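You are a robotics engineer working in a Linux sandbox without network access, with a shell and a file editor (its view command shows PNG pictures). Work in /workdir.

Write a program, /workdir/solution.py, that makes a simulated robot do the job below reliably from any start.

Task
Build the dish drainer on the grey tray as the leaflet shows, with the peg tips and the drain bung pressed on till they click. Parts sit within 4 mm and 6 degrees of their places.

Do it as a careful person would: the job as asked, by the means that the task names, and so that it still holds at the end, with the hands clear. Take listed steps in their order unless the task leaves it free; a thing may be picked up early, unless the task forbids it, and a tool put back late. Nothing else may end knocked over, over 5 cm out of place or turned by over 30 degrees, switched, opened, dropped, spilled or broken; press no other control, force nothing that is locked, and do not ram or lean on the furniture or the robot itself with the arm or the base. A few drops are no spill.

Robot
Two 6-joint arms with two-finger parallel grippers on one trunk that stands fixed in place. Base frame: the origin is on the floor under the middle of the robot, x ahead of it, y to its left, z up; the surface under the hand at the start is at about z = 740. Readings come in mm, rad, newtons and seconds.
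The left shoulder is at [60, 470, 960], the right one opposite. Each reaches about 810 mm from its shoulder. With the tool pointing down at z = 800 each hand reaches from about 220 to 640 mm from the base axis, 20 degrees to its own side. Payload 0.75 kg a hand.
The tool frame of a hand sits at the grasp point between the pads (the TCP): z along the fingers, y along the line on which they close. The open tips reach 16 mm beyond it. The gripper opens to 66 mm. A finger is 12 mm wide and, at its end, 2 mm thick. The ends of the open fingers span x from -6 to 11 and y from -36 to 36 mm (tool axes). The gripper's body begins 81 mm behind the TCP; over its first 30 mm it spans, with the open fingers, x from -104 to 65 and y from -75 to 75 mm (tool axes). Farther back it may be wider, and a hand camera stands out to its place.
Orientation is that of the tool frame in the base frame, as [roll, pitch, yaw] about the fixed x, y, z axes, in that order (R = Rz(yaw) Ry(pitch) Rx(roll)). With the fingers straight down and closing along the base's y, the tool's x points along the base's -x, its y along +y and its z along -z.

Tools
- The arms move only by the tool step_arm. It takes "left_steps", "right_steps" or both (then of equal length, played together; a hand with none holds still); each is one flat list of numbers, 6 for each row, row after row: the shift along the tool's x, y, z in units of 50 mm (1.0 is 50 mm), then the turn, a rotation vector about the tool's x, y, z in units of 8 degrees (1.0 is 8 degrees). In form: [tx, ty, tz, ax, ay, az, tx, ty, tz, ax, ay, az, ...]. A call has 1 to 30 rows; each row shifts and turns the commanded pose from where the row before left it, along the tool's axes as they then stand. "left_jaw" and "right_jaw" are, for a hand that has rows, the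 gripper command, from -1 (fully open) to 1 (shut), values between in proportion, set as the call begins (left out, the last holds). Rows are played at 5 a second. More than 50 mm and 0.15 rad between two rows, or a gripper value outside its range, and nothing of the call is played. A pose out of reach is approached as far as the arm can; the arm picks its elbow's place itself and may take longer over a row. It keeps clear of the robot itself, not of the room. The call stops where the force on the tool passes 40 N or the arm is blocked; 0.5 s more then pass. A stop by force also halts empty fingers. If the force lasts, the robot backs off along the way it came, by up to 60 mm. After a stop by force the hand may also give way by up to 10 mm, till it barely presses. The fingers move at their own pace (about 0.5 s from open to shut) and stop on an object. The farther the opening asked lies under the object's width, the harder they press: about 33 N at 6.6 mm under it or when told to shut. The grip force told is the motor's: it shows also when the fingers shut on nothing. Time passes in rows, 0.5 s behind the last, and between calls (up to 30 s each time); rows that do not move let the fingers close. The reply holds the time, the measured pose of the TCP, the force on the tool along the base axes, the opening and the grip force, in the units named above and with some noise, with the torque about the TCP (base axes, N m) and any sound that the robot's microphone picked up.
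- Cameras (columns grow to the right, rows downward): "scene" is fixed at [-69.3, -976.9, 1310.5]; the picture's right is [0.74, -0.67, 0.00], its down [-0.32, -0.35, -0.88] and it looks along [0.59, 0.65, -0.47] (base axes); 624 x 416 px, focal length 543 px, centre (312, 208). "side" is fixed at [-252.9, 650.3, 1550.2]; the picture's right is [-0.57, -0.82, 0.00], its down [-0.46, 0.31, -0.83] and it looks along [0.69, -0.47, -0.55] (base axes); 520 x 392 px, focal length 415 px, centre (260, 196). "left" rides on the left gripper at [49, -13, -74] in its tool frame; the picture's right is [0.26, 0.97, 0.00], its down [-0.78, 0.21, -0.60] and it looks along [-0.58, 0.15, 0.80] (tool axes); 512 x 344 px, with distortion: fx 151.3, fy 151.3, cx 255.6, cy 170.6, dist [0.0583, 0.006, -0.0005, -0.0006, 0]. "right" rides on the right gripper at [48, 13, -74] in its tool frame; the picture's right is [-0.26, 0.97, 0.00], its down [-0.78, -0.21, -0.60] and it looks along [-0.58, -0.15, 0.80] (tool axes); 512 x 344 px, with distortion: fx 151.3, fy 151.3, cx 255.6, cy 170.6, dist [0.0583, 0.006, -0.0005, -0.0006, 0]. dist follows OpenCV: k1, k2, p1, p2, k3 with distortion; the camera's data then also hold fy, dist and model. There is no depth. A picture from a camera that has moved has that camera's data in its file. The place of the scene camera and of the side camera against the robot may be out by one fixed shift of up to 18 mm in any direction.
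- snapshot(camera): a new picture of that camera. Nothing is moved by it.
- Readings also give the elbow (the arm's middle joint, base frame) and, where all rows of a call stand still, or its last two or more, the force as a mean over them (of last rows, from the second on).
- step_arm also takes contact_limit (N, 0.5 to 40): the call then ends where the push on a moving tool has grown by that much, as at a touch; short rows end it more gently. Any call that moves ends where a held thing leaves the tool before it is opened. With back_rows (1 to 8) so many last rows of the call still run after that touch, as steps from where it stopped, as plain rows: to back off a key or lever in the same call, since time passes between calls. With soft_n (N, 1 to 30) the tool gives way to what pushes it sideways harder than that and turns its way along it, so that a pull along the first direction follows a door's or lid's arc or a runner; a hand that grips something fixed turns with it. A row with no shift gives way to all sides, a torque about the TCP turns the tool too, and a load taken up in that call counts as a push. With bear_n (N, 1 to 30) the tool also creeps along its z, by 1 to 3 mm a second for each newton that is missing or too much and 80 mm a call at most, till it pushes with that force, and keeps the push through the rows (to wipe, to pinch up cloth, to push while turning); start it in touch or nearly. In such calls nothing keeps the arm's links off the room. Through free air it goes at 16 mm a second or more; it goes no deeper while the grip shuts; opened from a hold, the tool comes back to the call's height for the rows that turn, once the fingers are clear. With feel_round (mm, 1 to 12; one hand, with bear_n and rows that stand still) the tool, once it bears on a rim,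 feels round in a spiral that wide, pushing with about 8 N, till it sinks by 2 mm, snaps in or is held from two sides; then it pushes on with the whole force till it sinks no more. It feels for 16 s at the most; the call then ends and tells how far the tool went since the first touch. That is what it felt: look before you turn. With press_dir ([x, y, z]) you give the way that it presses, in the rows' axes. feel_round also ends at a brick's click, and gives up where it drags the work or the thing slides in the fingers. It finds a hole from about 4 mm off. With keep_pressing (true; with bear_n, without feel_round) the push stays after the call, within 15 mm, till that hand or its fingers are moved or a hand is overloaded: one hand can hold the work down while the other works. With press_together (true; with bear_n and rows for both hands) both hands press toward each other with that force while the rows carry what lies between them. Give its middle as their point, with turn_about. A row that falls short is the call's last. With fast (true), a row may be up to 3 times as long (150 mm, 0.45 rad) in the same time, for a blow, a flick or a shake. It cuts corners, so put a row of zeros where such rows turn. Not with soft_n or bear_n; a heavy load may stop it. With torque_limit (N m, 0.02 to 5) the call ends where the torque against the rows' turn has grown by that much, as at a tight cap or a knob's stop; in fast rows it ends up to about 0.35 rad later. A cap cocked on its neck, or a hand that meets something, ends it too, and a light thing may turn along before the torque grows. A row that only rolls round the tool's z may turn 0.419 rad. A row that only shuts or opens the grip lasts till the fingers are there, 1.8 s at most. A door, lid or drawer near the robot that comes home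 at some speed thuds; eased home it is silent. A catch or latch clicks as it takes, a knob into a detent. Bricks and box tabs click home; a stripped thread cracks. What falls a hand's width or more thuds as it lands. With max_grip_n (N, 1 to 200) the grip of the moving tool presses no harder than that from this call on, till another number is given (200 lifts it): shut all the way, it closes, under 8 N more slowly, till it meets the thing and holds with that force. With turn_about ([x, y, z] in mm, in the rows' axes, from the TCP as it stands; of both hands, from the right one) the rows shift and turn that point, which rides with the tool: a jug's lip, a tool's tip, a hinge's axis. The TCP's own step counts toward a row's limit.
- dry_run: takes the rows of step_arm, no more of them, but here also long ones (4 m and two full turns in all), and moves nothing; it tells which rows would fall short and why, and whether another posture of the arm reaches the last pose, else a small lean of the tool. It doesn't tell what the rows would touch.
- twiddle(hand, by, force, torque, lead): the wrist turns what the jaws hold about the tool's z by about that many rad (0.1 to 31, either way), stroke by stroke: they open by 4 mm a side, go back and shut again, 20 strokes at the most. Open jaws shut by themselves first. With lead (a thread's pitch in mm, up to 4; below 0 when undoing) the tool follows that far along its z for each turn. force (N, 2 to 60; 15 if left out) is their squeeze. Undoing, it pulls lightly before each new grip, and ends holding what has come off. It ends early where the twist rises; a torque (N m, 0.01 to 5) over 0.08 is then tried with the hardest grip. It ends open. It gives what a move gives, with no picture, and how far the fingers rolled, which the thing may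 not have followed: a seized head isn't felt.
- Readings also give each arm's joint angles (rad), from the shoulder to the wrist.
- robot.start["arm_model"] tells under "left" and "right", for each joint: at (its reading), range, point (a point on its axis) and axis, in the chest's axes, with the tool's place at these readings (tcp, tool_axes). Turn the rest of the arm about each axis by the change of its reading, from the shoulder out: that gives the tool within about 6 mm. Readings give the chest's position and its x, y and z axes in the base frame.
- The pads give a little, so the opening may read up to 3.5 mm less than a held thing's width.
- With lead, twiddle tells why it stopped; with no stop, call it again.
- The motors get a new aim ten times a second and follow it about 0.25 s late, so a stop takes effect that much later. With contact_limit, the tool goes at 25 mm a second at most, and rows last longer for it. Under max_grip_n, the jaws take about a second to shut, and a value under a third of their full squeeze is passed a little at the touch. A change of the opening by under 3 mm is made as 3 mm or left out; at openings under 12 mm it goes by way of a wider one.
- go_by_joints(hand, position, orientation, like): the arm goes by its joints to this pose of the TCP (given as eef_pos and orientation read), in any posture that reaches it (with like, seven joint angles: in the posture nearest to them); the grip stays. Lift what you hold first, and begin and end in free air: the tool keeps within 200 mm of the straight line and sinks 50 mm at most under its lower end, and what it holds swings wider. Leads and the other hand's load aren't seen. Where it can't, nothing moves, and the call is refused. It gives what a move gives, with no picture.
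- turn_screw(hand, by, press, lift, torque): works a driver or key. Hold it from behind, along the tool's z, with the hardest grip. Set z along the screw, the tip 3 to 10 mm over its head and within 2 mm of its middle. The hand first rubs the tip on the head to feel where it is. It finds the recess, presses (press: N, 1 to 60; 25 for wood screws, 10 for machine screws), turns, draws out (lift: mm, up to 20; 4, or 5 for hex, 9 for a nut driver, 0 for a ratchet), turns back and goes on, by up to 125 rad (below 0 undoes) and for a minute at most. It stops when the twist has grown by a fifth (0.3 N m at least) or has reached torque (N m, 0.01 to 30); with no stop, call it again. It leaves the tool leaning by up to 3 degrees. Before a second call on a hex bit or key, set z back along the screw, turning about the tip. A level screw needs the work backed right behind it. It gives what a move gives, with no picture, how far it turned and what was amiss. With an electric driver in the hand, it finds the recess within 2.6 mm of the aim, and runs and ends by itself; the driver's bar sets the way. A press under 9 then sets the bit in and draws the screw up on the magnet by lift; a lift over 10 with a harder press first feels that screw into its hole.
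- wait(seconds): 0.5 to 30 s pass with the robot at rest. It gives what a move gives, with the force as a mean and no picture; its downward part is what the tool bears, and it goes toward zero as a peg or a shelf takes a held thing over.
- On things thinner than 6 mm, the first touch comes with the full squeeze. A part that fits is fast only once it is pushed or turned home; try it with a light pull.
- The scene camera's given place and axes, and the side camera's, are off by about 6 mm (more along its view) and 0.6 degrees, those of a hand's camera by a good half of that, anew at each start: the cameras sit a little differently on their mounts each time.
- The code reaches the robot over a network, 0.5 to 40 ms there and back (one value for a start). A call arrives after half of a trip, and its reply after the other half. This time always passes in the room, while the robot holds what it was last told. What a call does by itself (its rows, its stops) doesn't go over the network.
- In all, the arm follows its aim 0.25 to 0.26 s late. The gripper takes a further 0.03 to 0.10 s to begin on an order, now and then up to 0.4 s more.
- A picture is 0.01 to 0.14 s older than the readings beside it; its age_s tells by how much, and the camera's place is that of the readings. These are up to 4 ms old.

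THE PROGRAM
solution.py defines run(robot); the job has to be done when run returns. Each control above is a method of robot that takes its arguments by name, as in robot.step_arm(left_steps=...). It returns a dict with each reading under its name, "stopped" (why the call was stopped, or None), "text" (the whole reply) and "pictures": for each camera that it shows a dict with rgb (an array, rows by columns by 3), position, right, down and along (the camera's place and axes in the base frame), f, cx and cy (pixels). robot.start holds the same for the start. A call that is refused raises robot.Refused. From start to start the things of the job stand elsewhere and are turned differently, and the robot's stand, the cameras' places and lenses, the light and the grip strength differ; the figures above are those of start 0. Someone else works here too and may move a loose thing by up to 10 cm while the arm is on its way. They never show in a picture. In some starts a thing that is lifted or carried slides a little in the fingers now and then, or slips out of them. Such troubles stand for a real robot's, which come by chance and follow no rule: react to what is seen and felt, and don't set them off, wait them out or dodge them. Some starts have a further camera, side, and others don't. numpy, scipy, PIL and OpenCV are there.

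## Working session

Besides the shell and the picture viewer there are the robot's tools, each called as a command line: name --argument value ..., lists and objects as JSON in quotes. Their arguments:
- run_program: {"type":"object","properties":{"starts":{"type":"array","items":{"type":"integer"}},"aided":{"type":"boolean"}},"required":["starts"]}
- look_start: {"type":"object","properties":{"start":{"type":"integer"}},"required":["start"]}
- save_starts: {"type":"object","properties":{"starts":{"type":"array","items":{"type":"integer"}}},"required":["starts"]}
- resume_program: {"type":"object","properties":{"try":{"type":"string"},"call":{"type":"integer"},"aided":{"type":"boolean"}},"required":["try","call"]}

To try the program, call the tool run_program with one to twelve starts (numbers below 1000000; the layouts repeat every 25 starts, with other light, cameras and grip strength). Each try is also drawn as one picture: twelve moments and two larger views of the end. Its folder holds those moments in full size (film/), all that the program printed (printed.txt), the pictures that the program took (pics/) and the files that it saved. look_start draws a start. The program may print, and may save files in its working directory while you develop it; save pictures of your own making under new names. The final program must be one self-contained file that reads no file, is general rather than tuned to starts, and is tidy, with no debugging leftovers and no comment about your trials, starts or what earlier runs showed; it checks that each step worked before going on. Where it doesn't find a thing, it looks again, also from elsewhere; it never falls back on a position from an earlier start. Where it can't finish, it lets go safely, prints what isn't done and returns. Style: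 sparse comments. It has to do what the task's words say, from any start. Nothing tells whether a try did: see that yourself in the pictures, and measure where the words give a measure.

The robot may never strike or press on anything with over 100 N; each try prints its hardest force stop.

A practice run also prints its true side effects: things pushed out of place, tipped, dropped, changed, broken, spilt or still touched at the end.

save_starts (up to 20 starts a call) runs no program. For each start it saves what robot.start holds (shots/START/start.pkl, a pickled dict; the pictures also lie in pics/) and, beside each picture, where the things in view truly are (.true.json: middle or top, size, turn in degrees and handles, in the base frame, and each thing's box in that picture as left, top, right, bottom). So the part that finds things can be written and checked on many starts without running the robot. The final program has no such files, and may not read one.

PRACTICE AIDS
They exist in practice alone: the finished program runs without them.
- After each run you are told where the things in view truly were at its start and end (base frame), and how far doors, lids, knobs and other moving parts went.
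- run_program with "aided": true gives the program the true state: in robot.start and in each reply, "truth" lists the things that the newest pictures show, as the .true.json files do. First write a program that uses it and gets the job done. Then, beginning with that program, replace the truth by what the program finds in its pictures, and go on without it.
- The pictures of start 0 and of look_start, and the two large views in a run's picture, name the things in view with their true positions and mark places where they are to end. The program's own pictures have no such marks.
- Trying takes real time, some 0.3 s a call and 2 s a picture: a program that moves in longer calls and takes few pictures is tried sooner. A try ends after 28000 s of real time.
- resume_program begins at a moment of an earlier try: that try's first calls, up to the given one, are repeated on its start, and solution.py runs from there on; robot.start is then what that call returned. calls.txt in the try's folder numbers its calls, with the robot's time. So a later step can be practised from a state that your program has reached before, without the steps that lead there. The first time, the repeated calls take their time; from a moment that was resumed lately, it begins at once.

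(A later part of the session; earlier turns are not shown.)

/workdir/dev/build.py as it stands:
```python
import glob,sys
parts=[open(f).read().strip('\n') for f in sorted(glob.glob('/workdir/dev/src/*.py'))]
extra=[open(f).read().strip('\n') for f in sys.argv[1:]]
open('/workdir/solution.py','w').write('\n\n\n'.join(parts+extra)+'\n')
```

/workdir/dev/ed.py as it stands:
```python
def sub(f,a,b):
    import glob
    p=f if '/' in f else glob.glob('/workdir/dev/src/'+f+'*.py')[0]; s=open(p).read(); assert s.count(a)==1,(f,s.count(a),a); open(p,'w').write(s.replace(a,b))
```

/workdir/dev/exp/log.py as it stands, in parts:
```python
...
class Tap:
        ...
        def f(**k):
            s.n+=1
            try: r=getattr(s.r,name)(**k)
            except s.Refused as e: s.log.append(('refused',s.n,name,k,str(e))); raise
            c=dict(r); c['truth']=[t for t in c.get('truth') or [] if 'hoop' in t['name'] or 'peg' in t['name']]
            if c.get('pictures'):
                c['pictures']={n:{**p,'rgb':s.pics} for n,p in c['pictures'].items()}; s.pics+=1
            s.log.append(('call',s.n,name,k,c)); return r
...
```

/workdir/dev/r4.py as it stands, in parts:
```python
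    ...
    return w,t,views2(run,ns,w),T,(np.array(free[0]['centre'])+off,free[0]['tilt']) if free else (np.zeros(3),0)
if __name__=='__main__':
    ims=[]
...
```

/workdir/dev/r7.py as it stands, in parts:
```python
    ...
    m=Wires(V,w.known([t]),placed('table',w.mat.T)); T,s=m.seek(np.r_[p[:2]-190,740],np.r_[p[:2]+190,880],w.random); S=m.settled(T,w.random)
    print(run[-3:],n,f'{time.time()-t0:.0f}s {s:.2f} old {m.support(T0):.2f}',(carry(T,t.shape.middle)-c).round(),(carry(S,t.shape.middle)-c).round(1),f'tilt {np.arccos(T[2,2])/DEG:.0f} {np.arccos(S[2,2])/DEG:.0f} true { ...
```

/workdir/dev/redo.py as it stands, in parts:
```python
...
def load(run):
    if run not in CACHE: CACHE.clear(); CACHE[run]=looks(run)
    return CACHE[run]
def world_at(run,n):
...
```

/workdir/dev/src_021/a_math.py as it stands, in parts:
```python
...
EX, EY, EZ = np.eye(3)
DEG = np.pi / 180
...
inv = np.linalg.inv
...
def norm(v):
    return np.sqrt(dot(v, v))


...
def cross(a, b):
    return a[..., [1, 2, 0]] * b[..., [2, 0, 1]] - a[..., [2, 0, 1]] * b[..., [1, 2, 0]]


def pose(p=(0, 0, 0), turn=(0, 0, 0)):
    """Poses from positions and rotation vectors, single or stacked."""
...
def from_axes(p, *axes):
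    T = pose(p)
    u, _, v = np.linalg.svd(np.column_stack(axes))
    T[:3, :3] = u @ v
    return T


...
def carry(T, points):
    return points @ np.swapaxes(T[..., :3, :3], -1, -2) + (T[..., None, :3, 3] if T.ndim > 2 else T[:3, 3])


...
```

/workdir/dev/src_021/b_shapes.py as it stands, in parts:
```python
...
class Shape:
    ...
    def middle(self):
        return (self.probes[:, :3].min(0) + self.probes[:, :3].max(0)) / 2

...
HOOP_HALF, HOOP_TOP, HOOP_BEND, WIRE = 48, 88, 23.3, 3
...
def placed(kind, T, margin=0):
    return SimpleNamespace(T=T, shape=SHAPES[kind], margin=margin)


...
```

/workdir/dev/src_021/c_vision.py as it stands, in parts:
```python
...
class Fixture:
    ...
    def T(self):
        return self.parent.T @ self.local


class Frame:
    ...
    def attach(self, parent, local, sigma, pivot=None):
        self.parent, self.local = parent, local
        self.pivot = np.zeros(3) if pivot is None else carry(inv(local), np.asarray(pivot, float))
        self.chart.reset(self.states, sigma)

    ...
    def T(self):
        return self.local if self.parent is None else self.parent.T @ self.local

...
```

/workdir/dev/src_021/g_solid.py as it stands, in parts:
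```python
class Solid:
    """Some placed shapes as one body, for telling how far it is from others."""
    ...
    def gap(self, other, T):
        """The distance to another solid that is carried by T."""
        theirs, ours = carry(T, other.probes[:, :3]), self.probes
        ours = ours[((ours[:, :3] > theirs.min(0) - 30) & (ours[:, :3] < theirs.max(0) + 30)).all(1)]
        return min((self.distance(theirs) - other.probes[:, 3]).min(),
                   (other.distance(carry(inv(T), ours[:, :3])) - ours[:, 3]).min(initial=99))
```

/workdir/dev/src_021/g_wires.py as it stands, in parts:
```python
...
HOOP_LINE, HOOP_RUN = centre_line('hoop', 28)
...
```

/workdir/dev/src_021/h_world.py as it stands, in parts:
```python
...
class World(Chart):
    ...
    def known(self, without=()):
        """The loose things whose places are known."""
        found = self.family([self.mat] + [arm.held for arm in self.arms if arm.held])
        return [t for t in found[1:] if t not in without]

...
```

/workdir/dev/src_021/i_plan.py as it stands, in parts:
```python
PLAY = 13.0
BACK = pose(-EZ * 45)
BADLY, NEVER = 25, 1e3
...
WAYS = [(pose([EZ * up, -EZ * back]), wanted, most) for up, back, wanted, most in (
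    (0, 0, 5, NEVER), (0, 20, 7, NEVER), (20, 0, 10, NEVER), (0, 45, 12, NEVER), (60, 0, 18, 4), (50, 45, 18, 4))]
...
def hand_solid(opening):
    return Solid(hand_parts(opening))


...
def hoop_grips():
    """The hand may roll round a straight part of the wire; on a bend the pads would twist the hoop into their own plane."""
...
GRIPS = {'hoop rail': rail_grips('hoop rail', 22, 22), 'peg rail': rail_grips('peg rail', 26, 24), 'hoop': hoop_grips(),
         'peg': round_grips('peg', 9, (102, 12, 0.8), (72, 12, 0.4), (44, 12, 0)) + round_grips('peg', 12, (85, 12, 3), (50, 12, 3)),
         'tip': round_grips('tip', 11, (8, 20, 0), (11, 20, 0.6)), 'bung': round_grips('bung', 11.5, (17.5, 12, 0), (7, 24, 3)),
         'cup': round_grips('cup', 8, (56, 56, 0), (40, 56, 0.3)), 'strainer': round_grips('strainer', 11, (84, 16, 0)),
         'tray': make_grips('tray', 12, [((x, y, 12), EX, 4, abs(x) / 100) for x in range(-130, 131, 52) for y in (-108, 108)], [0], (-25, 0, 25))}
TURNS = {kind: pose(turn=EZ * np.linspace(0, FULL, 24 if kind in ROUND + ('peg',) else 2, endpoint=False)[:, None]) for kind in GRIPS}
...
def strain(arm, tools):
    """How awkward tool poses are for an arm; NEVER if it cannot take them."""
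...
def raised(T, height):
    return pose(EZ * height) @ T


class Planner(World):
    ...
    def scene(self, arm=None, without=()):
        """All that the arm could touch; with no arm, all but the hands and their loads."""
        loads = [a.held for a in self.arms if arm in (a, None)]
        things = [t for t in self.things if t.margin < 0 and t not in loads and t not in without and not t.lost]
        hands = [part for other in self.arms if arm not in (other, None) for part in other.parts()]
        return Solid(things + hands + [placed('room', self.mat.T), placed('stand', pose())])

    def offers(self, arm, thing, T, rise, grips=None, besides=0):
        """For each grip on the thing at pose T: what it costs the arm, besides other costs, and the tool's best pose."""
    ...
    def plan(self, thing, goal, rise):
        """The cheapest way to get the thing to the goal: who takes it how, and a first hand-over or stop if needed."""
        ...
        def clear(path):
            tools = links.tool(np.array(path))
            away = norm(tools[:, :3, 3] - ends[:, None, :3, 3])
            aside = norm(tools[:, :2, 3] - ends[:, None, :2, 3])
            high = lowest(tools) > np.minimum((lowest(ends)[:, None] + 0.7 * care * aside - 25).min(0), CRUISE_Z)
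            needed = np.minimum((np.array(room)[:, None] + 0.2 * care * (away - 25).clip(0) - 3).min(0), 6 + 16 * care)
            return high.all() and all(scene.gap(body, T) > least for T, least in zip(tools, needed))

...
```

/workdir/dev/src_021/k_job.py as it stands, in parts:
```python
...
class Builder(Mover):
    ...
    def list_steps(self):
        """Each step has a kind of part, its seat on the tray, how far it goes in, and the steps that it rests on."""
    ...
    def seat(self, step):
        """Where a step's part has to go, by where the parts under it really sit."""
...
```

```bash
cd /workdir; python dev/build.py; cat dev/redo.py; cat > dev/q1.py <<'E'
from redo import *
os.chdir('/workdir')
def lying_case(run,n):
    s,log,L=load(run); f=[l for l in log if l[0]=='note' and l[2]=='find' and l[1]==n][-1]
    w=world_at(run,n); t=w.things[f[4]]; t.lost=False; t.attach(w.mat,inv(w.mat.T)@f[6],[1]*6); w.handled={'hoop'}
    for a in w.arms: a.held=None
    return w,t
if __name__=='__main__':
  for a in sys.argv[1:]:
    r,n=a.split(':'); w,t=lying_case('runs/'+r.replace('_','_start'),int(n)); print(a,middle(t).round(),t.T[:3,:3].round(2).tolist())
    G=GRIPS['hoop']; scene=w.scene(without=[t])
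    for arm in w.arms:
        tools=t.T@TURNS['hoop']@np.array([g.T for g in G])[:,None]
        awk=np.max([strain(arm,x) for x in (tools,tools@BACK,raised(tools,30))],0)+NEVER*(tools[...,2,2]>-.2)
        ok=np.argwhere(awk<NEVER); c,_=w.offers(arm,t,t.T,30)
        gaps=[(round(float(min(scene.gap(hand_solid(G[i].opening),way[0]@tools[i,j]@way[1]) for way,_,m in WAYS[:4])),1),G[i].depth,int(np.arccos(-tools[i,j,2,2])/DEG)) for i,j in ok]
        print(' ',arm.hand,'reachable',len(ok),'offers',np.sort(c)[:3].round(1),'gaps',sorted(gaps)[::-1][:8])
E
python dev/q1.py 021_202:509 021_203:458 021_211:549 021_212:506 021_215:401 021_223:524; sed -n 88,253p dev/src/b_shapes.py
```

```text
"""world_at(run,n): the map as logged at the last look before call n (poses only); views_at: frozen views."""
from ov import *
CACHE={}
def load(run):
    if run not in CACHE: CACHE.clear(); CACHE[run]=looks(run)
    return CACHE[run]
def world_at(run,n):
    s,log,L=load(run)
    class R:
        start=s
        def snapshot(self,camera): return s
    w=Builder(R()); del w.things[4:]; st=L[max(k for k in L if k<=n)][2]
    for a in w.arms:
        d=st['arms'][a.hand]; a.errors=np.r_[d['bias'],np.zeros(6)]
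        a.read([l[4] for l in log if l[0]=='call' and l[1]<=n and 'left_width' in l[4]][-1]); a.camera.local=inv(d['T'])@d['camera']
    for (k,T,m,sh),lost in list(zip(st['things'],st['lost']))[4:]:
        if k in('bench','mat'): t=w.mat=Thing(w,'mat',None,T,[0]*6)
        else: t=Thing(w,k,w.mat,inv(w.mat.T)@T,[1,1,1,.01,.01,.01]); t.lost=lost
    if not w.parts('holder'): Thing(w,'holder',w.mat,pose(),[0]*6)
    w.holder,w.tray=w.parts('holder')[0],w.parts('tray')[0]
    for a in w.arms:
        d=st['arms'][a.hand]
        if d['held'] is not None: t=a.held=w.things[d['held']]; t.attach(a,inv(d['T'])@t.T,[1,1,1,.01,.01,.01])
    w.missing=set(); w.log=log
    return w
def views_at(run,ns,w,freeze=False):
    L=load(run)[2]; out=[]
    for n in ns:
        pic,hand,st,_=L[n]; v=View(decode(pic),Fixture(w.mat,st['arms'][hand]['camera'])); v.size=np.array([512,344]); i=0 if hand=='left' else 2
        v.fingers=[SimpleNamespace(kind=k,T=T,margin=1.5,shape=SHAPES[k]) for k,T,_,_ in st['things'][i:i+2]]; out.append(w.freeze(v) if freeze else v)
    return out
def crop(w,v,t,r=40,size=200,dots=True):
    u=np.clip(v.project(carry(inv(v.camera.T),middle(t))).astype(int),r,v.size-r-1)
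    return cv2.resize(overlay(w,v,3,[t] if dots else [w.mat],(u[0]-r,u[1]-r,u[0]+r,u[1]+r)),(size,size),interpolation=cv2.INTER_AREA)
021_202:509 [573.  44. 780.] [[1.0, -0.01, -0.05], [-0.05, 0.0, -1.0], [0.01, 1.0, 0.0]]
  left reachable 6 offers [1000.  1000.1 1000.2] gaps [(-7.1, 12, 35), (-18.7, 14.8, 45), (-19.0, 12, 35), (-19.9, 12, 35), (-19.9, 12, 35), (-20.8, 14.8, 45)]
  right reachable 40 offers [1000.  1000.1 1000.2] gaps [(-7.1, 12, 35), (-10.6, 7, 45), (-10.6, 7, 45), (-10.7, 7, 53), (-10.7, 7, 53), (-10.7, 7, 42), (-10.7, 7, 42), (-10.7, 7, 33)]
021_203:458 [559.  -5. 776.] [[-0.99, 0.0, -0.17], [-0.17, -0.0, 0.99], [0.0, 1.0, 0.0]]
  left reachable 100 offers [1000.  1000.1 1000.2] gaps [(-1.0, 14.8, 29), (-3.6, 14.8, 29), (-5.4, 12, 19), (-5.4, 12, 19), (-6.9, 14.8, 29), (-7.1, 12, 35), (-10.7, 7, 39), (-10.7, 7, 39)]
  right reachable 2 offers [1000.  1000.1 1000.2] gaps [(-20.9, 12, 35), (-23.5, 12, 35)]
021_211:549 [555.  33. 751.] [[-0.97, 0.0, 0.23], [0.23, -0.0, 0.97], [0.0, 1.0, 0.0]]
  left reachable 61 offers [1000.  1000.1 1000.2] gaps [(-6.3, 14.8, 14), (-6.7, 14.8, 14), (-9.4, 7, 33), (-10.5, 14.8, 29), (-10.5, 14.8, 29), (-10.6, 7, 45), (-10.8, 7, 51), (-10.9, 7, 42)]
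  right reachable 0 offers [1000.  1000.1 1000.2] gaps []
021_212:506 [492.  14. 776.] [[1.0, -0.0, -0.0], [0.0, -0.0, 1.0], [-0.0, -1.0, -0.0]]
  left reachable 128 offers [1000.  1000.1 1000.2] gaps [(1.1, 14.8, 0), (1.1, 14.8, 0), (-0.0, 14.8, 14), (-0.0, 14.8, 14), (-0.0, 14.8, 14), (-0.5, 14.8, 45), (-0.5, 14.8, 45), (-1.0, 14.8, 30)]
  right reachable 6 offers [1000.  1000.1 1000.2] gaps [(-7.1, 12, 35), (-14.5, 12, 35), (-14.8, 12, 35), (-17.8, 12, 35), (-19.7, 12, 35), (-21.8, 12, 35)]
021_215:401 [525. -55. 774.] [[0.97, -0.0, -0.24], [0.24, 0.0, 0.97], [-0.0, -1.0, 0.0]]
  left reachable 75 offers [1000.  1000.1 1000.2] gaps [(-10.6, 7, 51), (-10.7, 7, 42), (-10.7, 7, 39), (-10.7, 7, 39), (-10.7, 7, 39), (-10.7, 7, 29), (-10.7, 7, 29), (-10.7, 7, 29)]
  right reachable 34 offers [1000.  1000.1 1000.2] gaps [(-1.8, 14.8, 14), (-9.6, 14.8, 29), (-10.0, 14.8, 14), (-10.8, 14.8, 29), (-10.8, 14.8, 29), (-10.9, 12, 35), (-12.0, 12, 35), (-14.8, 14.8, 29)]
021_223:524 [526.  54. 775.] [[0.7, -0.0, 0.71], [-0.71, 0.0, 0.7], [-0.0, -1.0, 0.0]]
  left reachable 59 offers [1000.  1000.1 1000.2] gaps [(0.0, 14.8, 14), (-0.0, 7, 33), (-1.4, 7, 33), (-7.0, 12, 35), (-7.0, 12, 35), (-7.9, 12, 35), (-10.7, 7, 33), (-10.8, 7, 52)]
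  right reachable 0 offers [1000.  1000.1 1000.2] gaps []

# The kit's measures. Places on the tray are from its middle, those on the bench from the middle of the packed hoops.
FLOOR, TRAY_HALF = 5.0, np.array([160, 110])
HOOP_RAIL_SEATS, PEG_RAIL_SEAT = np.array([(-36, -76, FLOOR), (-36, 20, FLOOR)]), np.array([0, 80, FLOOR])
CUP_SEAT, BUNG_SEAT = np.array([118, -58, FLOOR]), np.array([122, 28, FLOOR])
HOOP_RAIL_PINS, PEG_RAIL_PINS = (-104, 104), (-118, 118)
HOOP_HOLES, PEG_HOLES = range(-85, 86, 34), (-85, 0, 85)
HOOP_HALF, HOOP_TOP, HOOP_BEND, WIRE = 48, 88, 23.3, 3
MAT_LOW, MAT_HIGH = (-250.3, -749), (77.5, 129.5)
HOLDER_LOW, HOLDER_HIGH, HOLDER_Z = (-147.4, -104), (64.8, 104), 22
HOOP_SLOTS = [pose((0, y, 4)) for y in HOOP_HOLES]
PEG_SLOTS = [pose((-126, y, 4)) for y in (-65, 0, 65)]


def tray_shape():
    s = Shape(COOL)
    s.rounded(-TRAY_HALF, TRAY_HALF, 17.4, 15, (50, 34), crease=BRIGHT)
    s.hull(list(itertools.product((-156, 156), (-106, 106), (0, FLOOR))))
    pins = [seat + EX * x for x in HOOP_RAIL_PINS for seat in HOOP_RAIL_SEATS] + [PEG_RAIL_SEAT + EX * x for x in PEG_RAIL_PINS]
    for pin in pins:
        s.rod(pin, pin + EZ * 12, 4.2, 5, ANY)
        s.ring(pin + EZ * 17, 3, 10, outline=BRIGHT)
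    s.ring(CUP_SEAT + EZ * 13, 32.2, 60, outline=BRIGHT)
    s.ring(CUP_SEAT + EZ * 13, 28.7, 56, wall=-1)
    s.ring(BUNG_SEAT + EZ * 8.3, 8, 20, outline=BRIGHT)
    s.ring(BUNG_SEAT + EZ * 8.3, 4, 12, wall=-1)
    s.probes = np.vstack([s.probes, s.marks[:, :4] * [1, 1, 1, 0]])
    return s


def rail_shape(tint, length, width, height, holes, bore, pins):
    s = Shape(tint)
    s.box((-length / 2, -width / 2, 0), (length / 2, width / 2, height), (50, 5, 4))
    for x, radius in [(x, bore) for x in holes] + [(x, 4.63) for x in pins]:
        s.ring((x, 0, height), radius, 14, wall=-1)
    patch = np.vstack([np.zeros(3), (width / 2 - 3.5) * pose(turn=np.outer(range(8), EZ * FULL / 8))[:, :3, 0]])
    for quarter, x, y in itertools.product(range(4), np.arange(9 - length / 2, length / 2 - 8, 2), (-1.5, 1.5)):
        if quarter % 2 or np.abs(np.r_[holes, pins] - x).min() > 9:
            s.blanks.append(carry(pose(EZ * height / 2, EX * quarter * FULL / 4), patch + (x, y, (height, width)[quarter % 2] / 2)))
    s.blanks = np.array(s.blanks)
    return s


def bench_shape(mat, holder):
    """The green mat, the packing block on it, or both."""
    s = Shape(PALE)
    if mat:
        s.rounded(MAT_LOW, MAT_HIGH, 15, 0, (55, 145), crease=BRIGHT, outline=GREEN)
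    if holder:
        s.box((*HOLDER_LOW, 0), (*HOLDER_HIGH, HOLDER_Z), (40, 40, 4))
    if holder and not mat:
        for x, y in itertools.product((-HOOP_HALF, HOOP_HALF), HOOP_HOLES):
            s.ring((x, y, HOLDER_Z), 3.3, 10, wall=-1)
        for slot in PEG_SLOTS:
            s.ring((*slot[:2, 3], HOLDER_Z), 6.3, 16, wall=-1)
    return s


def hoop_shape():
    s = Shape(ANY)
    bend = [(HOOP_HALF - HOOP_BEND * (1 - np.cos(a)), HOOP_TOP - HOOP_BEND * (1 - np.sin(a))) for a in np.linspace(0, np.pi / 2, 5)]
    half = [(HOOP_HALF, 2)] + bend
    path = half + [(-x, z) for x, z in half[::-1]]
    for (x0, z0), (x1, z1) in zip(path, path[1:]):
        s.rod((x0, 0, z0), (x1, 0, z1), WIRE, 24 if np.hypot(x1 - x0, z1 - z0) > 20 else 4)
    for x in (-HOOP_HALF, HOOP_HALF):
        s.ring((x, 0, 0.6), 1.9, 8, up=-1, crease=ANY)
        s.probe(np.array([x, 0, 3]), np.array([x, 0, 4]), WIRE, 5)
    return s


def stack_shape(tint, *steps):
    """A round thing from its steps: bottom, top, and the radius at each of the two."""
    s = Shape(tint)
    for z0, z1, r0, r1 in steps:
        count, inner = int(r0 * 1.2) + 16, ANY if z0 else None
        s.rod((0, 0, z0), (0, 0, z1), (r0 + r1) / 2, int((z1 - z0) / 3) + 1, inner)
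        s.ring((0, 0, z0), r0, count, up=-1, crease=LIT, outline=inner)
        s.ring((0, 0, z1), r1, count, crease=LIT, outline=inner)
    return s


def finger_shape(side):
    """From the pad's plane; it looks toward -y if side is 1."""
    s, flip = Shape(DARK), np.array([1, side, 1])
    tip, heel, back, knee = np.array([(4.7, 0, 16.4), (-4.7, 0, 14.7), (-29.4, 7.6, -60), (16.8, 24.3, -38)]) * flip
    thick = EY * side * 2.3
    s.hull([tip, heel, back, knee, tip + thick, heel + thick, flip * (18.7, 5.7, -40), flip * (-20, 25, -60)])
    s.hull([flip * (x, y, z) for x, z in ((18.7, -39), (25, -44), (27.5, -51), (25, -58), (19.5, -61), (-19, -60)) for y in (6, 24)])
    s.hull([flip * c for c in itertools.product((-20, 19.5), (7, 25), (-81, -60))])
    for a, b, out, count in ((tip + thick, blend_points(tip + thick, knee, 0.55), EY * side + EX, 16), (tip, heel, EZ, 4),
                             (heel, blend_points(heel, back, 0.85), -EX - EY * side, 20)):
        eye = np.array([48, -side * 20, -74]) - a
        along = unit(b - a) * np.sign(np.cross(b - a, eye) @ out)
        s.mark(a + (b - a) * (np.arange(count)[:, None] + 0.5) / count, along, unit(eye), unit(eye), 0, norm(b - a) / count, DARK, DARK)
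    return s


def blocks_shape(spacing, *blocks):
    s = Shape(ANY)
    for spans in blocks:
        s.hull(list(itertools.product(*spans)), spacing)
    return s


def room_shape(leaflet):
    """The table and the mat, with or without a space in which the leaflet stands."""
    s = blocks_shape(1e4, ((-330, 600), (-1200, 1200), (-60, TABLE_Z - MAT_Z)), (*zip(MAT_LOW, MAT_HIGH), (-20, 0)))
    if leaflet:
        s.hull([(x, y, z) for x, z in ((115, -10), (400, -10), (255, 280), (400, 280)) for y in (-480, 50)], 1e4)
    return s


def walls_shape(tray):
    """Balls that cover the tray's low walls, which look much like wires."""
    s, tops = Shape(ANY), tray.marks[tray.marks[:, 2] > 12, :3]
    s.probes = np.c_[tops * (0.99, 0.985, 0.65), np.full(len(tops), 6)]
    return s


def blend_points(a, b, share):
    return a + (b - a) * share


def make_shapes():
    tray = tray_shape()
    cup = stack_shape(COOL, (0, 72, 28, 28))
    cup.ring((0, 0, 72), 25, 40, wall=-1)
    tip = stack_shape(RED, (0, 11.4, 10, 10), (11.4, 16, 10, 8))
    tip.ring((0, 0, 0), 6.3, 20, up=-1, wall=-1)
    bung = stack_shape(DARK, (0, 11, 12, 12), (11, 21.2, 5.9, 5.9))
    bung.ring((0, 0, 0), 8.3, 20, up=-1, wall=-1)
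    peg = stack_shape(ANY, (0, 117.3, 6, 6))
    peg.marks[peg.marks[:, 2] == 0, 15] = WARM
    return {
        'bench': bench_shape(True, True), 'mat': bench_shape(True, False), 'holder': bench_shape(False, True),
        'tray': tray, 'tray walls': walls_shape(tray), 'hoop': hoop_shape(), 'peg': peg, 'cup': cup, 'tip': tip, 'bung': bung,
        'hoop rail': rail_shape(PALE, 230, 22, 22, HOOP_HOLES, 3.2, HOOP_RAIL_PINS),
        'peg rail': rail_shape(WARM, 260, 26, 24, PEG_HOLES, 6.2, PEG_RAIL_PINS),
        'strainer': stack_shape(ANY, (0, 4, 24, 24), (4, 78.7, 3.9, 3.9), (78.7, 87.6, 8.1, 8.1)),
        'finger+': finger_shape(1), 'finger-': finger_shape(-1), 'room': room_shape(True), 'table': room_shape(False),
        'rim': blocks_shape(1e4, *[((-160, 160), (105 * side, 110 * side), (0, 15)) for side in (1, -1)],
                            *[((155 * side, 160 * side), (-110, 110), (0, 15)) for side in (1, -1)]),
        'stand': blocks_shape(1e4, ((-200, 195), (-660, 660), (600, 840))),
        'forearm': blocks_shape(40, ((-42, 42), (-45, 45), (-30, 300))),
        'palm': blocks_shape(25, ((-36, 27), (-78, 78), (-120, -79)), ((-110, -30), (-28, 28), (-160, -100)),
                             ((20, 68), (-32, 32), (-100, -65)), ((-42, 42), (-45, 45), (-245, -120)))}


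SHAPES = make_shapes()


def squeezed(kind, share):
    """The shape of a soft round thing that is pressed along y to that share of its width."""
    shape = copy.deepcopy(SHAPES[kind])
    shape.marks[:, [1, 4, 12]] *= share
    shape.rods[:, 6] *= share
    return shape


def placed(kind, T, margin=0):
    return SimpleNamespace(T=T, shape=SHAPES[kind], margin=margin)


def hand_parts(opening, T=np.eye(4), margin=0):
    return [placed(kind, T @ pose(EY * side * opening / 2), margin) for kind, side in (('palm', 0), ('finger+', 1), ('finger-', -1))]
```

```bash
cd /workdir; cat > dev/e63.py <<'E'
from ed import sub
sub('i_', "opening=opening, cost=cost, depth=depth))", "opening=opening, cost=cost, depth=depth, touch=0))")
sub('i_', """    legs, shins = ([((48 * side, 0, z), EZ, 6, cost) for side in (1, -1)] for z, cost in ((56, 1.5), (25, 3)))
""", """    legs = [((48 * side, 0, 56), EZ, 6, 1.5) for side in (1, -1)]
""")
sub('i_', """        (14.8, bar[:3] + bends + legs + shins, (-90, 90), range(-45, 46, 15)),
""", "")
sub('i_', """

GRIPS = {""", '''

def flat_grips():
    """For a hoop that lies flat: the lowest corner of the fingertips goes down to touch what it lies on."""
    grips = []
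    for i, side, lean in itertools.product((3, 6, 8, 9, 12, 15, 18, 19, 21, 24), (1, -1), np.linspace(-40, 40, 7) * DEG):
        depth = (FINGERTIP @ (-np.sin(lean), 0, np.cos(lean)) - WIRE).max() / np.cos(lean)
        T = from_axes(HOOP_LINE[i], HOOP_RUN[i], np.cross(side * EY, HOOP_RUN[i]), side * EY) @ pose(turn=EY * lean) @ pose(-EZ * depth)
        grips.append(SimpleNamespace(T=T, width=6, opening=6 + PLAY, cost=8 + 4 * lean ** 2 + abs(i - 13.5) / 8, depth=depth, touch=3))
    return grips


GRIPS = {''')
sub('i_', "'hoop': hoop_grips(),", "'hoop': hoop_grips() + flat_grips(),")
sub('i_', "way[0] @ tool @ way[1]), wanted, most)", "way[0] @ raised(tool, grip.touch) @ way[1]), wanted, most)")
sub('b_', """    tip, heel, back, knee = np.array([(4.7, 0, 16.4), (-4.7, 0, 14.7), (-29.4, 7.6, -60), (16.8, 24.3, -38)]) * flip
""", """    tip, heel, back, knee = np.vstack([FINGERTIP, (-29.4, 7.6, -60), (16.8, 24.3, -38)]) * flip
""")
sub('b_', """PEG_SLOTS = [pose((-126, y, 4)) for y in (-65, 0, 65)]
""", """PEG_SLOTS = [pose((-126, y, 4)) for y in (-65, 0, 65)]
FINGERTIP = np.array([(4.7, 0, 16.4), (-4.7, 0, 14.7)])
""")
sub('h_', "support / (0.4 * hoop.level)", "support / (0.33 * hoop.level)")
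E
python dev/e63.py; python dev/build.py; grep -n "def from_axes" -A6 dev/src/a_math.py; python dev/q1.py 021_202:509 021_203:458 021_211:549 021_212:506 021_215:401 021_223:524
```

```text
52:def from_axes(p, *axes):
53-    T = pose(p)
54-    u, _, v = np.linalg.svd(np.column_stack(axes))
55-    T[:3, :3] = u @ v
56-    return T
57-
58-
021_202:509 [573.  44. 780.] [[1.0, -0.01, -0.05], [-0.05, 0.0, -1.0], [0.01, 1.0, 0.0]]
  left reachable 21 offers [12.1 12.2 12.7] gaps [(-0.3, np.float64(16.42754639853638), 40), (-0.3, np.float64(16.42754639853638), 40), (-0.3, np.float64(15.403344536816046), 26), (-0.3, np.float64(15.403344536816046), 26), (-0.3, np.float64(14.72754639853638), 40), (-0.3, np.float64(14.72754639853638), 40), (-0.3, np.float64(14.430814954742267), 13), (-0.3, np.float64(13.703344536816049), 26)]
  right reachable 40 offers [1000.  1000.1 1000.2] gaps [(-7.1, 12, 35), (-10.6, 7, 45), (-10.6, 7, 45), (-10.7, 7, 53), (-10.7, 7, 53), (-10.7, 7, 42), (-10.7, 7, 42), (-10.7, 7, 33)]
021_203:458 [559.  -5. 776.] [[-0.99, 0.0, -0.17], [-0.17, -0.0, 0.99], [0.0, 1.0, 0.0]]
  left reachable 93 offers [12.  12.3 12.7] gaps [(-0.2, np.float64(16.42754639853638), 39), (-0.2, np.float64(16.42754639853638), 39), (-0.2, np.float64(14.72754639853638), 39), (-5.4, 12, 19), (-5.4, 12, 19), (-7.1, 12, 35), (-10.7, 7, 39), (-10.7, 7, 39)]
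  right reachable 14 offers [15.7 17.8 18.3] gaps [(-0.2, np.float64(16.42754639853638), 40), (-0.2, np.float64(16.42754639853638), 40), (-0.2, np.float64(15.403344536816046), 26), (-0.2, np.float64(14.72754639853638), 40), (-0.2, np.float64(13.703344536816049), 26), (-3.6, np.float64(14.72754639853638), 40), (-9.2, np.float64(15.403344536816046), 26), (-18.3, np.float64(16.42754639853638), 40)]
021_211:549 [555.  33. 751.] [[-0.97, 0.0, 0.23], [0.23, -0.0, 0.97], [0.0, 1.0, 0.0]]
  left reachable 62 offers [1000.  1000.1 1000.2] gaps [(-3.2, np.float64(16.42754639853638), 39), (-3.4, np.float64(14.72754639853638), 39), (-5.4, np.float64(12.73081495474227), 13), (-6.0, np.float64(13.703344536816049), 26), (-6.1, np.float64(13.703344536816049), 26), (-6.5, np.float64(15.403344536816046), 26), (-6.5, np.float64(14.430814954742267), 13), (-8.9, np.float64(15.403344536816046), 26)]
  right reachable 2 offers [1000.  1000.1 1000.2] gaps [(-8.5, np.float64(16.42754639853638), 40), (-9.1, np.float64(14.72754639853638), 40)]
021_212:506 [492.  14. 776.] [[1.0, -0.0, -0.0], [0.0, -0.0, 1.0], [-0.0, -1.0, -0.0]]
  left reachable 145 offers [ 9.6 10.1 10.4] gaps [(-0.3, np.float64(16.42754639853638), 40), (-0.3, np.float64(16.42754639853638), 40), (-0.3, np.float64(16.42754639853638), 39), (-0.3, np.float64(15.403344536816046), 26), (-0.3, np.float64(15.403344536816046), 26), (-0.3, np.float64(15.403344536816046), 26), (-0.3, np.float64(15.403344536816046), 26), (-0.3, np.float64(14.72754639853638), 40)]
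  right reachable 24 offers [  11.3 1000.  1000.1] gaps [(-1.2, np.float64(15.403344536816046), 26), (-4.9, np.float64(14.430814954742267), 13), (-6.2, np.float64(16.42754639853638), 39), (-6.6, np.float64(12.73081495474227), 13), (-7.1, 12, 35), (-8.2, np.float64(14.430814954742267), 13), (-9.2, np.float64(15.403344536816046), 26), (-9.2, np.float64(13.703344536816049), 26)]
021_215:401 [525. -55. 774.] [[0.97, -0.0, -0.24], [0.24, 0.0, 0.97], [-0.0, -1.0, 0.0]]
  left reachable 72 offers [  12.5 1000.  1000.1] gaps [(-0.3, np.float64(16.42754639853638), 39), (-4.4, np.float64(16.42754639853638), 39), (-10.6, 7, 51), (-10.7, 7, 42), (-10.7, 7, 39), (-10.7, 7, 39), (-10.7, 7, 39), (-10.7, 7, 29)]
  right reachable 52 offers [10.7 10.8 10.8] gaps [(-0.3, np.float64(15.403344536816046), 26), (-0.3, np.float64(14.430814954742267), 13), (-0.3, np.float64(14.430814954742267), 13), (-0.3, np.float64(13.703344536816049), 26), (-0.3, np.float64(13.703344536816049), 26), (-0.3, np.float64(12.73081495474227), 13), (-0.9, np.float64(12.73081495474227), 13), (-1.1, np.float64(14.72754639853638), 40)]
021_223:524 [526.  54. 775.] [[0.7, -0.0, 0.71], [-0.71, 0.0, 0.7], [-0.0, -1.0, 0.0]]
  left reachable 92 offers [15.9 16.4 17.2] gaps [(-0.0, 7, 33), (-0.2, np.float64(16.42754639853638), 39), (-0.2, np.float64(14.72754639853638), 39), (-0.2, np.float64(13.399999999999999), 0), (-1.4, 7, 33), (-3.7, np.float64(14.430814954742267), 13), (-3.7, np.float64(13.399999999999999), 0), (-3.8, np.float64(13.399999999999999), 0)]
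  right reachable 4 offers [  12.2   16.3 1000. ] gaps [(9.2, np.float64(16.42754639853638), 40), (7.1, np.float64(16.42754639853638), 40), (-8.4, np.float64(16.42754639853638), 40), (-8.5, np.float64(14.72754639853638), 40)]
```

```bash
cd /workdir; python - <<'E'
import pickle
s,log=pickle.load(open('runs/021_start207/log.pkl','rb'))
for l in log:
    if l[0]=='call' and 238<=l[1]<=330 and 'left_width' in l[4] and ('left_jaw' in l[3] or 'right_jaw' in l[3]): print(l[1],l[3].get('left_jaw'),l[3].get('right_jaw'),l[4]['left_width'],l[4]['right_width'])
E
python dev/ov2.py 021_207:246 021_207:250 021_207:253 021_207:256 2>&1 | tail -3; cat dev/src/f_arm.py
```

```text
238 None -1.0 65.9 65.9
239 0.4242424242424242 None 19.0 65.9
241 0.4242424242424242 None 19.0 65.9
250 1.0 None 4.9 65.9
255 None -1.0 4.9 65.9
257 None 0.4242424242424242 4.9 19.2
269 None 1.0 4.9 10.4
270 None 0.4242424242424242 4.9 19.4
277 None -1.0 4.9 65.7
280 None -1.0 4.9 65.7
282 None 0.4242424242424242 4.9 18.6
283 None 0.4242424242424242 4.9 18.6
291 None 1.0 4.9 10.8
292 None 0.4242424242424242 4.9 18.8
299 None -1.0 4.9 65.7
302 None -1.0 4.9 65.7
303 None -1.0 4.9 65.7
305 None 0.4242424242424242 4.9 18.8
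306 None 0.4242424242424242 4.9 18.8
316 None 1.0 4.9 10.6
317 None 0.4242424242424242 4.9 18.6
325 None -1.0 4.9 65.7
328 0.4242424242424242 None 18.8 65.7
330 -1.0 None 65.9 65.7
OFFSETS = np.array([15, 10, 10, 45, 25, 50]) * 1e-3
WANDER = 1.2e-3
SAG = np.array([0, 2.72, 1.45, 12, 10, 0]) * 1e-3
FRICTION, LOAD_FRICTION = np.array([2.7, 6.8, 8.8, 3.4, 5, 2.8]) * 1e-3, np.array([0, 1.58, 0, 0, 0, 0]) * 1e-3
GIVE = np.array([6, 4, 3.3, 23, 9, 60]) * 1e-3
OPEN = 66.0


def camera_pose(picture):
    return from_axes(picture['position'], picture['right'], picture['down'], picture['along'])


def eased(length, step):
    """Shares of a way for rows that start and end gently."""
    count = int(length / step) + 1 + (length > 0.5 * step) + (length > 2 * step)
    speed = np.minimum(np.minimum(np.arange(count), np.arange(count)[::-1]) + 1, 3)
    return np.cumsum(speed) / speed.sum()


class Arm:
    """An arm as a frame of the map, which holds what has to be added to the joint readings."""

    def __init__(self, world, hand):
        start = world.robot.start
        self.world, self.hand, self.links = world, hand, Links(start, hand)
        self.states, self.errors = world.allot(12), np.zeros(12)
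        world.reset(self.states, np.r_[OFFSETS, [WANDER] * 6])
        self.aim = self.reading = self.links.angles(start, hand)
        self.home = pose((300, self.links.shoulder[1], 1060), EY * np.pi)
        self.held, self.grip, self.misses, self.setbacks = None, None, 0, 0
        self.turning, self.trim = np.zeros(6), np.zeros(6)
        picture = world.picture(hand)
        self.mount = inv(read_pose(start, hand)) @ camera_pose(picture)
        self.camera = Frame(world, self, self.mount, [3.5] * 3 + [0.008] * 3)
        self.lens = View(picture, self.camera)
        self.fingers = [Thing(world, kind, self, pose(), [0.1, 0.2, 0.1] + [0.001] * 3) for kind in ('finger+', 'finger-')]
        self.fingers[0].margin = self.fingers[1].margin = 1.5
        self.width = 0
        world.owners += [self, self.camera]
        self.read(start)

    @property
    def bias(self):
        return self.errors[:6] + self.errors[6:]

    def correct(self, change):
        self.errors = self.errors + change
        self.q = self.reading + self.bias
        self.T = self.links.tool(self.q)
        self.joint_twists = None

    def twists(self):
        if self.joint_twists is None:
            self.joint_twists = np.tile(self.links.twists(self.q), 2)
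        result = np.zeros((6, len(self.world.cov)))
        result[:, self.states] = self.joint_twists
        return result

    def turn_to(self, reading):
        """Takes new joint readings; the part of the errors that goes with the posture fades."""
        kept, cov, states = np.exp(-norm(reading - self.reading) / 0.6), self.world.cov, self.states[6:]
        cov[states, :] *= kept
        cov[:, states] *= kept
        cov[states, states] += WANDER ** 2 * (1 - kept ** 2)
        self.reading = reading
        self.correct(np.r_[np.zeros(6), self.errors[6:] * (kept - 1)])

    def read(self, reply):
        self.turn_to(self.links.angles(reply, self.hand))
        for finger, side in zip(self.fingers, (1, -1)):
            finger.local = pose(EY * side * (reply[self.hand + '_width'] - self.width) / 2) @ finger.local
        self.width = reply[self.hand + '_width']
        self.force = np.array(reply.get(self.hand + '_mean force', reply[self.hand + '_ft_force']))

    def snapshot(self):
        picture = self.world.picture(self.hand)
        self.turn_to(self.links.refine(self.reading, camera_pose(picture) @ inv(self.mount)))
        view = View(picture, self.camera)
        view.reading, view.fingers, view.blockers = self.reading, self.fingers, self.world.other(self).parts(2.5)
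        return view

    def parts(self, margin=0):
        return hand_parts(self.width, self.T, margin) + [placed('forearm', self.links.chain(self.q)[2], margin)]

    def aim_for(self, q, turning):
        """The joint command that brings the arm to q against its sag and its friction."""
        load = self.links.weight_torques(q)
        return q - self.bias - SAG * load + (FRICTION + LOAD_FRICTION * np.abs(load)) * np.tanh(turning / 7e-4)

    def push_for(self, force, at):
        """What to add to the joint command for the arm to press with that force at that point."""
        return GIVE * (self.links.twists(self.q).T @ np.r_[force, np.cross(at, force)]) * 1e-3

    def jump(self, aim):
        """Sets the joint command outright, for short moves that have to be exact."""
        T = self.links.tool(aim)
        try:
            reply = self.world.call('go_by_joints', hand=self.hand, position=T[:3, 3].tolist(),
                                    orientation=Rotation.from_matrix(T[:3, :3]).as_euler('xyz').tolist(),
                                    like=np.insert(aim * self.links.signs, 2, 0).tolist())
        except self.world.robot.Refused:
            return self.play(np.linspace(self.aim, aim, 4)[[1, 2, 3, 3]])
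        self.aim = aim
        return reply

    def anchor(self, T=None):
        """Makes the command known again, and lets the arm rest where it is, or at a pose close to that."""
        self.jump(self.aim_for(self.q if T is None else self.links.solve(T), np.zeros(6)))

    def settle(self, T, back):
        """Comes to a pose from a little way back, so that every joint ends turning one known way, and learns the miss."""
        q = self.links.solve(T)
        ahead = q - self.links.solve(pose(back) @ T)
        self.turning = np.where(ahead < 0, -1.0, 1.0)
        self.jump(self.aim_for(q - self.turning * np.maximum(np.abs(ahead), 0.003), -self.turning))
        self.advance(T)
        self.trim = np.clip(self.trim + q - self.q, -0.015, 0.015)

    def advance(self, T, extra=0):
        """Goes on the way it settled."""
        return self.jump(self.aim_for(self.links.solve(T), self.turning) + self.trim + extra)

    def bear_along(self, poses, forces, at):
        """Goes on from a touch through the poses, pressing at a point with a force for each."""
        aims, path = [], self.links.solve(np.array(poses))
        for last, q, force in zip(path, path[1:], forces):
            self.turning = np.where(np.abs(q - last) > 1e-3, np.sign(q - last), self.turning)
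            aims.append(self.aim_for(q, self.turning) + self.trim + self.push_for(force, at))
        return self.play(np.array(aims))

    def play(self, aims, opening=None, **options):
        """Sends joint commands as rows; a stop ends it."""
        if opening is not None:
            options[self.hand + '_jaw'] = float(np.clip(1 - 2 * opening / OPEN, -1, 1))
        aims = np.vstack([np.linspace(a, b, int(self.span(a, b) / 42) + 2)[1:] for a, b in zip([self.aim, *aims], aims)])
        for first in range(0, len(aims), 30):
            poses = self.links.tool(np.vstack([self.aim, aims[first:first + 30]]))
            steps = inv(poses[:-1]) @ poses[1:]
            rows = np.hstack([steps[:, :3, 3] / 50, rotvec(steps) / (8 * DEG)]).round(6)
            reply = self.world.call('step_arm', **{self.hand + '_steps': rows.ravel().tolist()}, **options)
            self.aim = aims[first:first + 30][-1]
            if reply['stopped']:
                break
        return reply

    def follow(self, path, opening=None, rest=1, **options):
        """Goes through true joint angles, one row each."""
        aims, last, turning, self.trim = [], self.q, np.zeros(6), np.zeros(6)
        for q in path:
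            turning = q - last if (q != last).any() else turning
            aims.append(self.aim_for(q, turning))
            last = q
        return self.play(np.array(aims + aims[-1:] * rest), opening, **options)

    def nearest(self, T):
        """Joint angles for the pose, or for one near it that is within easy reach."""
        way = T[:3, 3] - T[:3, 2] * self.links.palm - self.links.shoulder
        q = self.links.solve(pose(-unit(way) * max(norm(way) - 585, 0)) @ T)
        return np.clip(q, self.links.low + 0.11, self.links.high - 0.11)

    def span(self, start, end):
        """How far the tool goes between two postures; a turn counts as its arc at 300 mm."""
        poses = self.links.tool(np.linspace(start, end, 13))
        steps = inv(poses[:-1]) @ poses[1:]
        return 12 * max(norm(steps[:, :3, 3]).max(), 300 * norm(rotvec(steps)).max())

    def swing(self, start, end, step=34):
        """Joint angles on the straight way between two postures."""
        return list(start + (end - start) * eased(max(self.span(start, end), 150 * np.abs(end - start).max()), step)[:, None])

    def line(self, start, end, step=20):
        """Joint angles on the straight way between two tool poses."""
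        shift, turn = offset(start, end)
        shares = eased(max(norm(shift), 300 * norm(turn)), step)
        return list(self.links.solve(np.array([blend(start, end, share) for share in shares])))
```

```bash
cd /workdir; cat > dev/q2.py <<'E'
from q1 import *
w,t=lying_case('runs/021_start211',549); print(w.mat.T.round(3),w.holder.T[:3,3],w.tray.T[:3,3]); P=carry(t.T,HOOP_LINE[::3]); print(P.round(1))
G=GRIPS['hoop']; arm=w.left
tools=t.T@TURNS['hoop']@np.array([g.T for g in G])[:,None]
awk=np.max([strain(arm,x) for x in (tools,tools@BACK,raised(tools,30))],0)+NEVER*(tools[...,2,2]>-.2)
for i,j in np.argwhere(awk<NEVER):
    if G[i].touch:
        out=[]
        for o in w.known([t])+[placed('room',w.mat.T)]:
            g=[Solid([o]).gap(hand_solid(19),way[0]@raised(tools[i,j],3)@way[1]) for way,_,m in WAYS[:4]]
            if min(g)<1.2: out.append((getattr(o,'kind','room'),np.round(g,0).tolist()))
        print(tools[i,j,:3,3].round(),tools[i,j,:3,2].round(2),out)
E
python dev/q2.py
```

```text
[[  1.    -0.04   0.   607.72]
 [  0.04   1.    -0.   195.85]
 [ -0.     0.     1.   748.46]
 [  0.     0.     0.     1.  ]] [607.33 195.8  748.55] [ 525.44 -158.22  748.42]
[[499.    6.3 751.2]
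 [505.1  32.1 751.2]
 [511.2  57.9 751.2]
 [525.8  78.3 751.2]
 [551.5  77.7 751.2]
 [577.3  71.6 751.1]
 [600.6  60.7 751.1]
 [604.6  35.9 751.1]
 [598.5  10.1 751. ]
 [592.4 -15.7 751. ]]
[508.  42. 764.] [-0.15 -0.62 -0.77] [('peg', [-21.0, -26.0, -21.0, -5.0])]
[507.  39. 765.] [-0.1  -0.44 -0.89] [('peg', [-7.0, -5.0, 4.0, -3.0])]
[514.  68. 764.] [-0.15 -0.62 -0.77] [('holder', [-2.0, 3.0, 12.0, 12.0]), ('peg', [-24.0, -13.0, -18.0, 2.0]), ('peg', [6.0, -3.0, 5.0, -9.0])]
[513.  65. 765.] [-0.1  -0.44 -0.89] [('peg', [-24.0, -16.0, -18.0, 0.0])]
[594.  69. 764.] [ 0.41 -0.49 -0.77] [('holder', [-3.0, 3.0, 12.0, 14.0]), ('peg', [-3.0, -3.0, -3.0, -8.0])]
[520.  76. 763.] [ 0.41  0.18 -0.89] [('holder', [-4.0, 1.0, 1.0, 21.0]), ('peg', [-7.0, 0.0, -2.0, 14.0])]
[517.  75. 763.] [ 0.59  0.26 -0.77] [('holder', [-3.0, 2.0, 1.0, 15.0])]
[567.  74. 764.] [ 0.62 -0.15 -0.77] [('holder', [-4.0, -0.0, 7.0, 15.0]), ('peg', [-19.0, -18.0, -8.0, -16.0])]
[571.  73. 765.] [ 0.44 -0.1  -0.89] [('holder', [-4.0, 4.0, 6.0, 19.0]), ('peg', [-7.0, -7.0, -7.0, -6.0])]
[549.  78. 764.] [ 0.22 -0.05 -0.97] [('holder', [-5.0, 0.0, 1.0, 24.0]), ('peg', [-2.0, 2.0, 2.0, 3.0])]
[546.  79. 763.] [ 0.44 -0.1  -0.89] [('holder', [-5.0, -1.0, 1.0, 20.0]), ('peg', [-16.0, -22.0, -13.0, -6.0])]
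[542.  80. 762.] [ 0.62 -0.15 -0.77] [('holder', [-7.0, -4.0, 1.0, 14.0]), ('peg', [-26.0, -22.0, -26.0, -9.0])]
[541.  80. 764.] [ 0.62 -0.15 -0.77] [('holder', [-8.0, -4.0, 1.0, 11.0]), ('peg', [-25.0, -24.0, -25.0, -9.0])]
[545.  79. 765.] [ 0.44 -0.1  -0.89] [('holder', [-5.0, -1.0, 1.0, 19.0]), ('peg', [-11.0, -13.0, -7.0, -6.0])]
[548.  78. 765.] [ 0.22 -0.05 -0.97] [('holder', [-4.0, 0.0, 1.0, 23.0]), ('peg', [-7.0, -7.0, -7.0, -6.0])]
[571.  73. 763.] [ 0.44 -0.1  -0.89] [('holder', [-2.0, 4.0, 6.0, 21.0]), ('peg', [-5.0, -2.0, -3.0, 1.0])]
[568.  74. 762.] [ 0.62 -0.15 -0.77] [('holder', [-3.0, 0.0, 7.0, 15.0]), ('peg', [-19.0, -22.0, -13.0, -17.0])]
[516.  74. 764.] [ 0.59  0.26 -0.77] [('holder', [-3.0, 3.0, 1.0, 15.0])]
[520.  76. 765.] [ 0.41  0.18 -0.89] [('holder', [-3.0, 4.0, 1.0, 21.0]), ('peg', [-12.0, 2.0, 0.0, 20.0])]
[595.  68. 762.] [ 0.41 -0.49 -0.77] [('holder', [-2.0, 4.0, 11.0, 15.0]), ('peg', [-3.0, -7.0, -3.0, -17.0]), ('peg', [-20.0, -25.0, -20.0, -25.0]), ('peg', [17.0, 8.0, 16.0, -3.0])]
[513.  64. 763.] [-0.1  -0.44 -0.89] [('peg', [-25.0, -18.0, -20.0, -0.0])]
[513.  67. 763.] [-0.15 -0.62 -0.77] [('holder', [-2.0, 3.0, 11.0, 13.0]), ('peg', [-20.0, -11.0, -19.0, 1.0]), ('peg', [0.0, -9.0, 1.0, -18.0])]
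[507.  41. 762.] [-0.15 -0.62 -0.77] [('holder', [1.0, 16.0, 21.0, 21.0]), ('peg', [-24.0, -25.0, -24.0, -7.0]), ('peg', [9.0, 9.0, 9.0, 1.0])]
```

```bash
cd /workdir; cat > dev/e64.py <<'E'
from ed import sub
sub('i_', """    for i, side, lean in itertools.product((3, 6, 8, 9, 12, 15, 18, 19, 21, 24), (1, -1), np.linspace(-40, 40, 7) * DEG):
""", """    for i, side, lean, play in itertools.product((1, 5, 8, 9, 12, 15, 18, 19, 22, 26), (1, -1), np.linspace(-0.7, 0.7, 7), (PLAY, PLAY / 2)):
""")
sub('i_', """        grips.append(SimpleNamespace(T=T, width=6, opening=6 + PLAY, cost=8 + 4 * lean ** 2 + abs(i - 13.5) / 8, depth=depth, touch=3))
""", """        cost = 8 + 4 * lean ** 2 + (i - 13.5) ** 2 / 50 + (PLAY - play) / 2
        grips.append(SimpleNamespace(T=T, width=6, opening=6 + play, cost=cost, depth=depth, touch=3))
""")
sub('k_', """                    pending[0].tries += 1
""", """                    if pending[0].tries % 4 == 2:
                        self.missing.clear()
                    pending[0].tries += 1
""")
E
python dev/e64.py; python dev/build.py; cat > dev/q3.py <<'E'
from q1 import *
for a in sys.argv[1:]:
    r,n=a.split(':'); w,t=lying_case('runs/'+r.replace('_','_start'),int(n)); steps=w.list_steps(); H=[s for s in steps if s.kind=='hoop']
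    for s in H: s.on=[]
    free=[s for s in H if all(norm(k.T[:3,3]-w.seat(s)[:3,3])>8 for k in w.parts('hoop'))]; goal=w.seat(free[0])
    t0=time.time(); p=w.plan(t,goal,34); print(a,len(GRIPS['hoop']),f'{time.time()-t0:.0f}s',p and (p.arm.hand,round(p.cost,1),p.grip.opening,p.grip.touch,hasattr(p,'passing')),flush=True)
E
(python dev/q3.py 021_202:509 021_203:458 021_211:549 > /tmp/a0 2>&1 &); python dev/q3.py 021_212:506 021_215:401 021_223:524; sleep 5; cat /tmp/a0
```

```text
Traceback (most recent call last):
  File "/workdir/dev/q3.py", line 5, in <module>
    free=[s for s in H if all(norm(k.T[:3,3]-w.seat(s)[:3,3])>8 for k in w.parts('hoop'))]; goal=w.seat(free[0])
                          ~~~^^^^^^^^^^^^^^^^^^^^^^^^^^^^^^^^^^^^^^^^^^^^^^^^^^^^^^^^^^^^
  File "/workdir/dev/q3.py", line 5, in <genexpr>
    free=[s for s in H if all(norm(k.T[:3,3]-w.seat(s)[:3,3])>8 for k in w.parts('hoop'))]; goal=w.seat(free[0])
                                             ~~~~~~^^^
  File "/workdir/dev/src/k_job.py", line 187, in seat
    across = unit((feet[0] - feet[1]) * [1, 1, 0])
                   ~~~~^^^
IndexError: list index out of rangeTraceback (most recent call last):
  File "/workdir/dev/q3.py", line 5, in <module>
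    free=[s for s in H if all(norm(k.T[:3,3]-w.seat(s)[:3,3])>8 for k in w.parts('hoop'))]; goal=w.seat(free[0])
                          ~~~^^^^^^^^^^^^^^^^^^^^^^^^^^^^^^^^^^^^^^^^^^^^^^^^^^^^^^^^^^^^
  File "/workdir/dev/q3.py", line 5, in <genexpr>
    free=[s for s in H if all(norm(k.T[:3,3]-w.seat(s)[:3,3])>8 for k in w.parts('hoop'))]; goal=w.seat(free[0])
                                             ~~~~~~^^^
  File "/workdir/dev/src/k_job.py", line 187, in seat
    across = unit((feet[0] - feet[1]) * [1, 1, 0])
                   ~~~~^^^
IndexError: list index out of range
```

```bash
cd /workdir; cat > dev/q3.py <<'E'
from q1 import *
def goal_of(w):
    free=[w.tray.T@s.seat for s in w.list_steps() if s.kind=='hoop']
    return [T for T in free if all(norm(k.T[:3,3]-T[:3,3])>8 for k in w.parts('hoop'))][0]
if __name__=='__main__':
  for a in sys.argv[1:]:
    r,n=a.split(':'); w,t=lying_case('runs/'+r.replace('_','_start'),int(n)); goal=goal_of(w)
    t0=time.time(); p=w.plan(t,goal,34); print(a,len(GRIPS['hoop']),f'{time.time()-t0:.0f}s',p and (p.arm.hand,round(p.cost,1),p.grip.opening,p.grip.touch,hasattr(p,'passing')),flush=True)
E
(python dev/q3.py 021_202:509 021_203:458 021_211:549 > /tmp/a0 2>&1 &); python dev/q3.py 021_212:506 021_215:401 021_223:524; sleep 5; cat /tmp/a0
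```

```text
021_212:506 704 5s ('left', np.float64(15.0), 19.0, 3, True)
021_215:401 704 5s ('left', np.float64(18.1), 19.0, 3, True)
021_223:524 704 5s ('left', np.float64(21.4), 19.0, 3, True)
021_202:509 704 5s ('left', np.float64(18.9), 19.0, 3, True)
021_203:458 704 4s ('left', np.float64(17.8), 19.0, 3, True)
021_211:549 704 5s ('right', np.float64(34.9), 19.0, 3, True)
```

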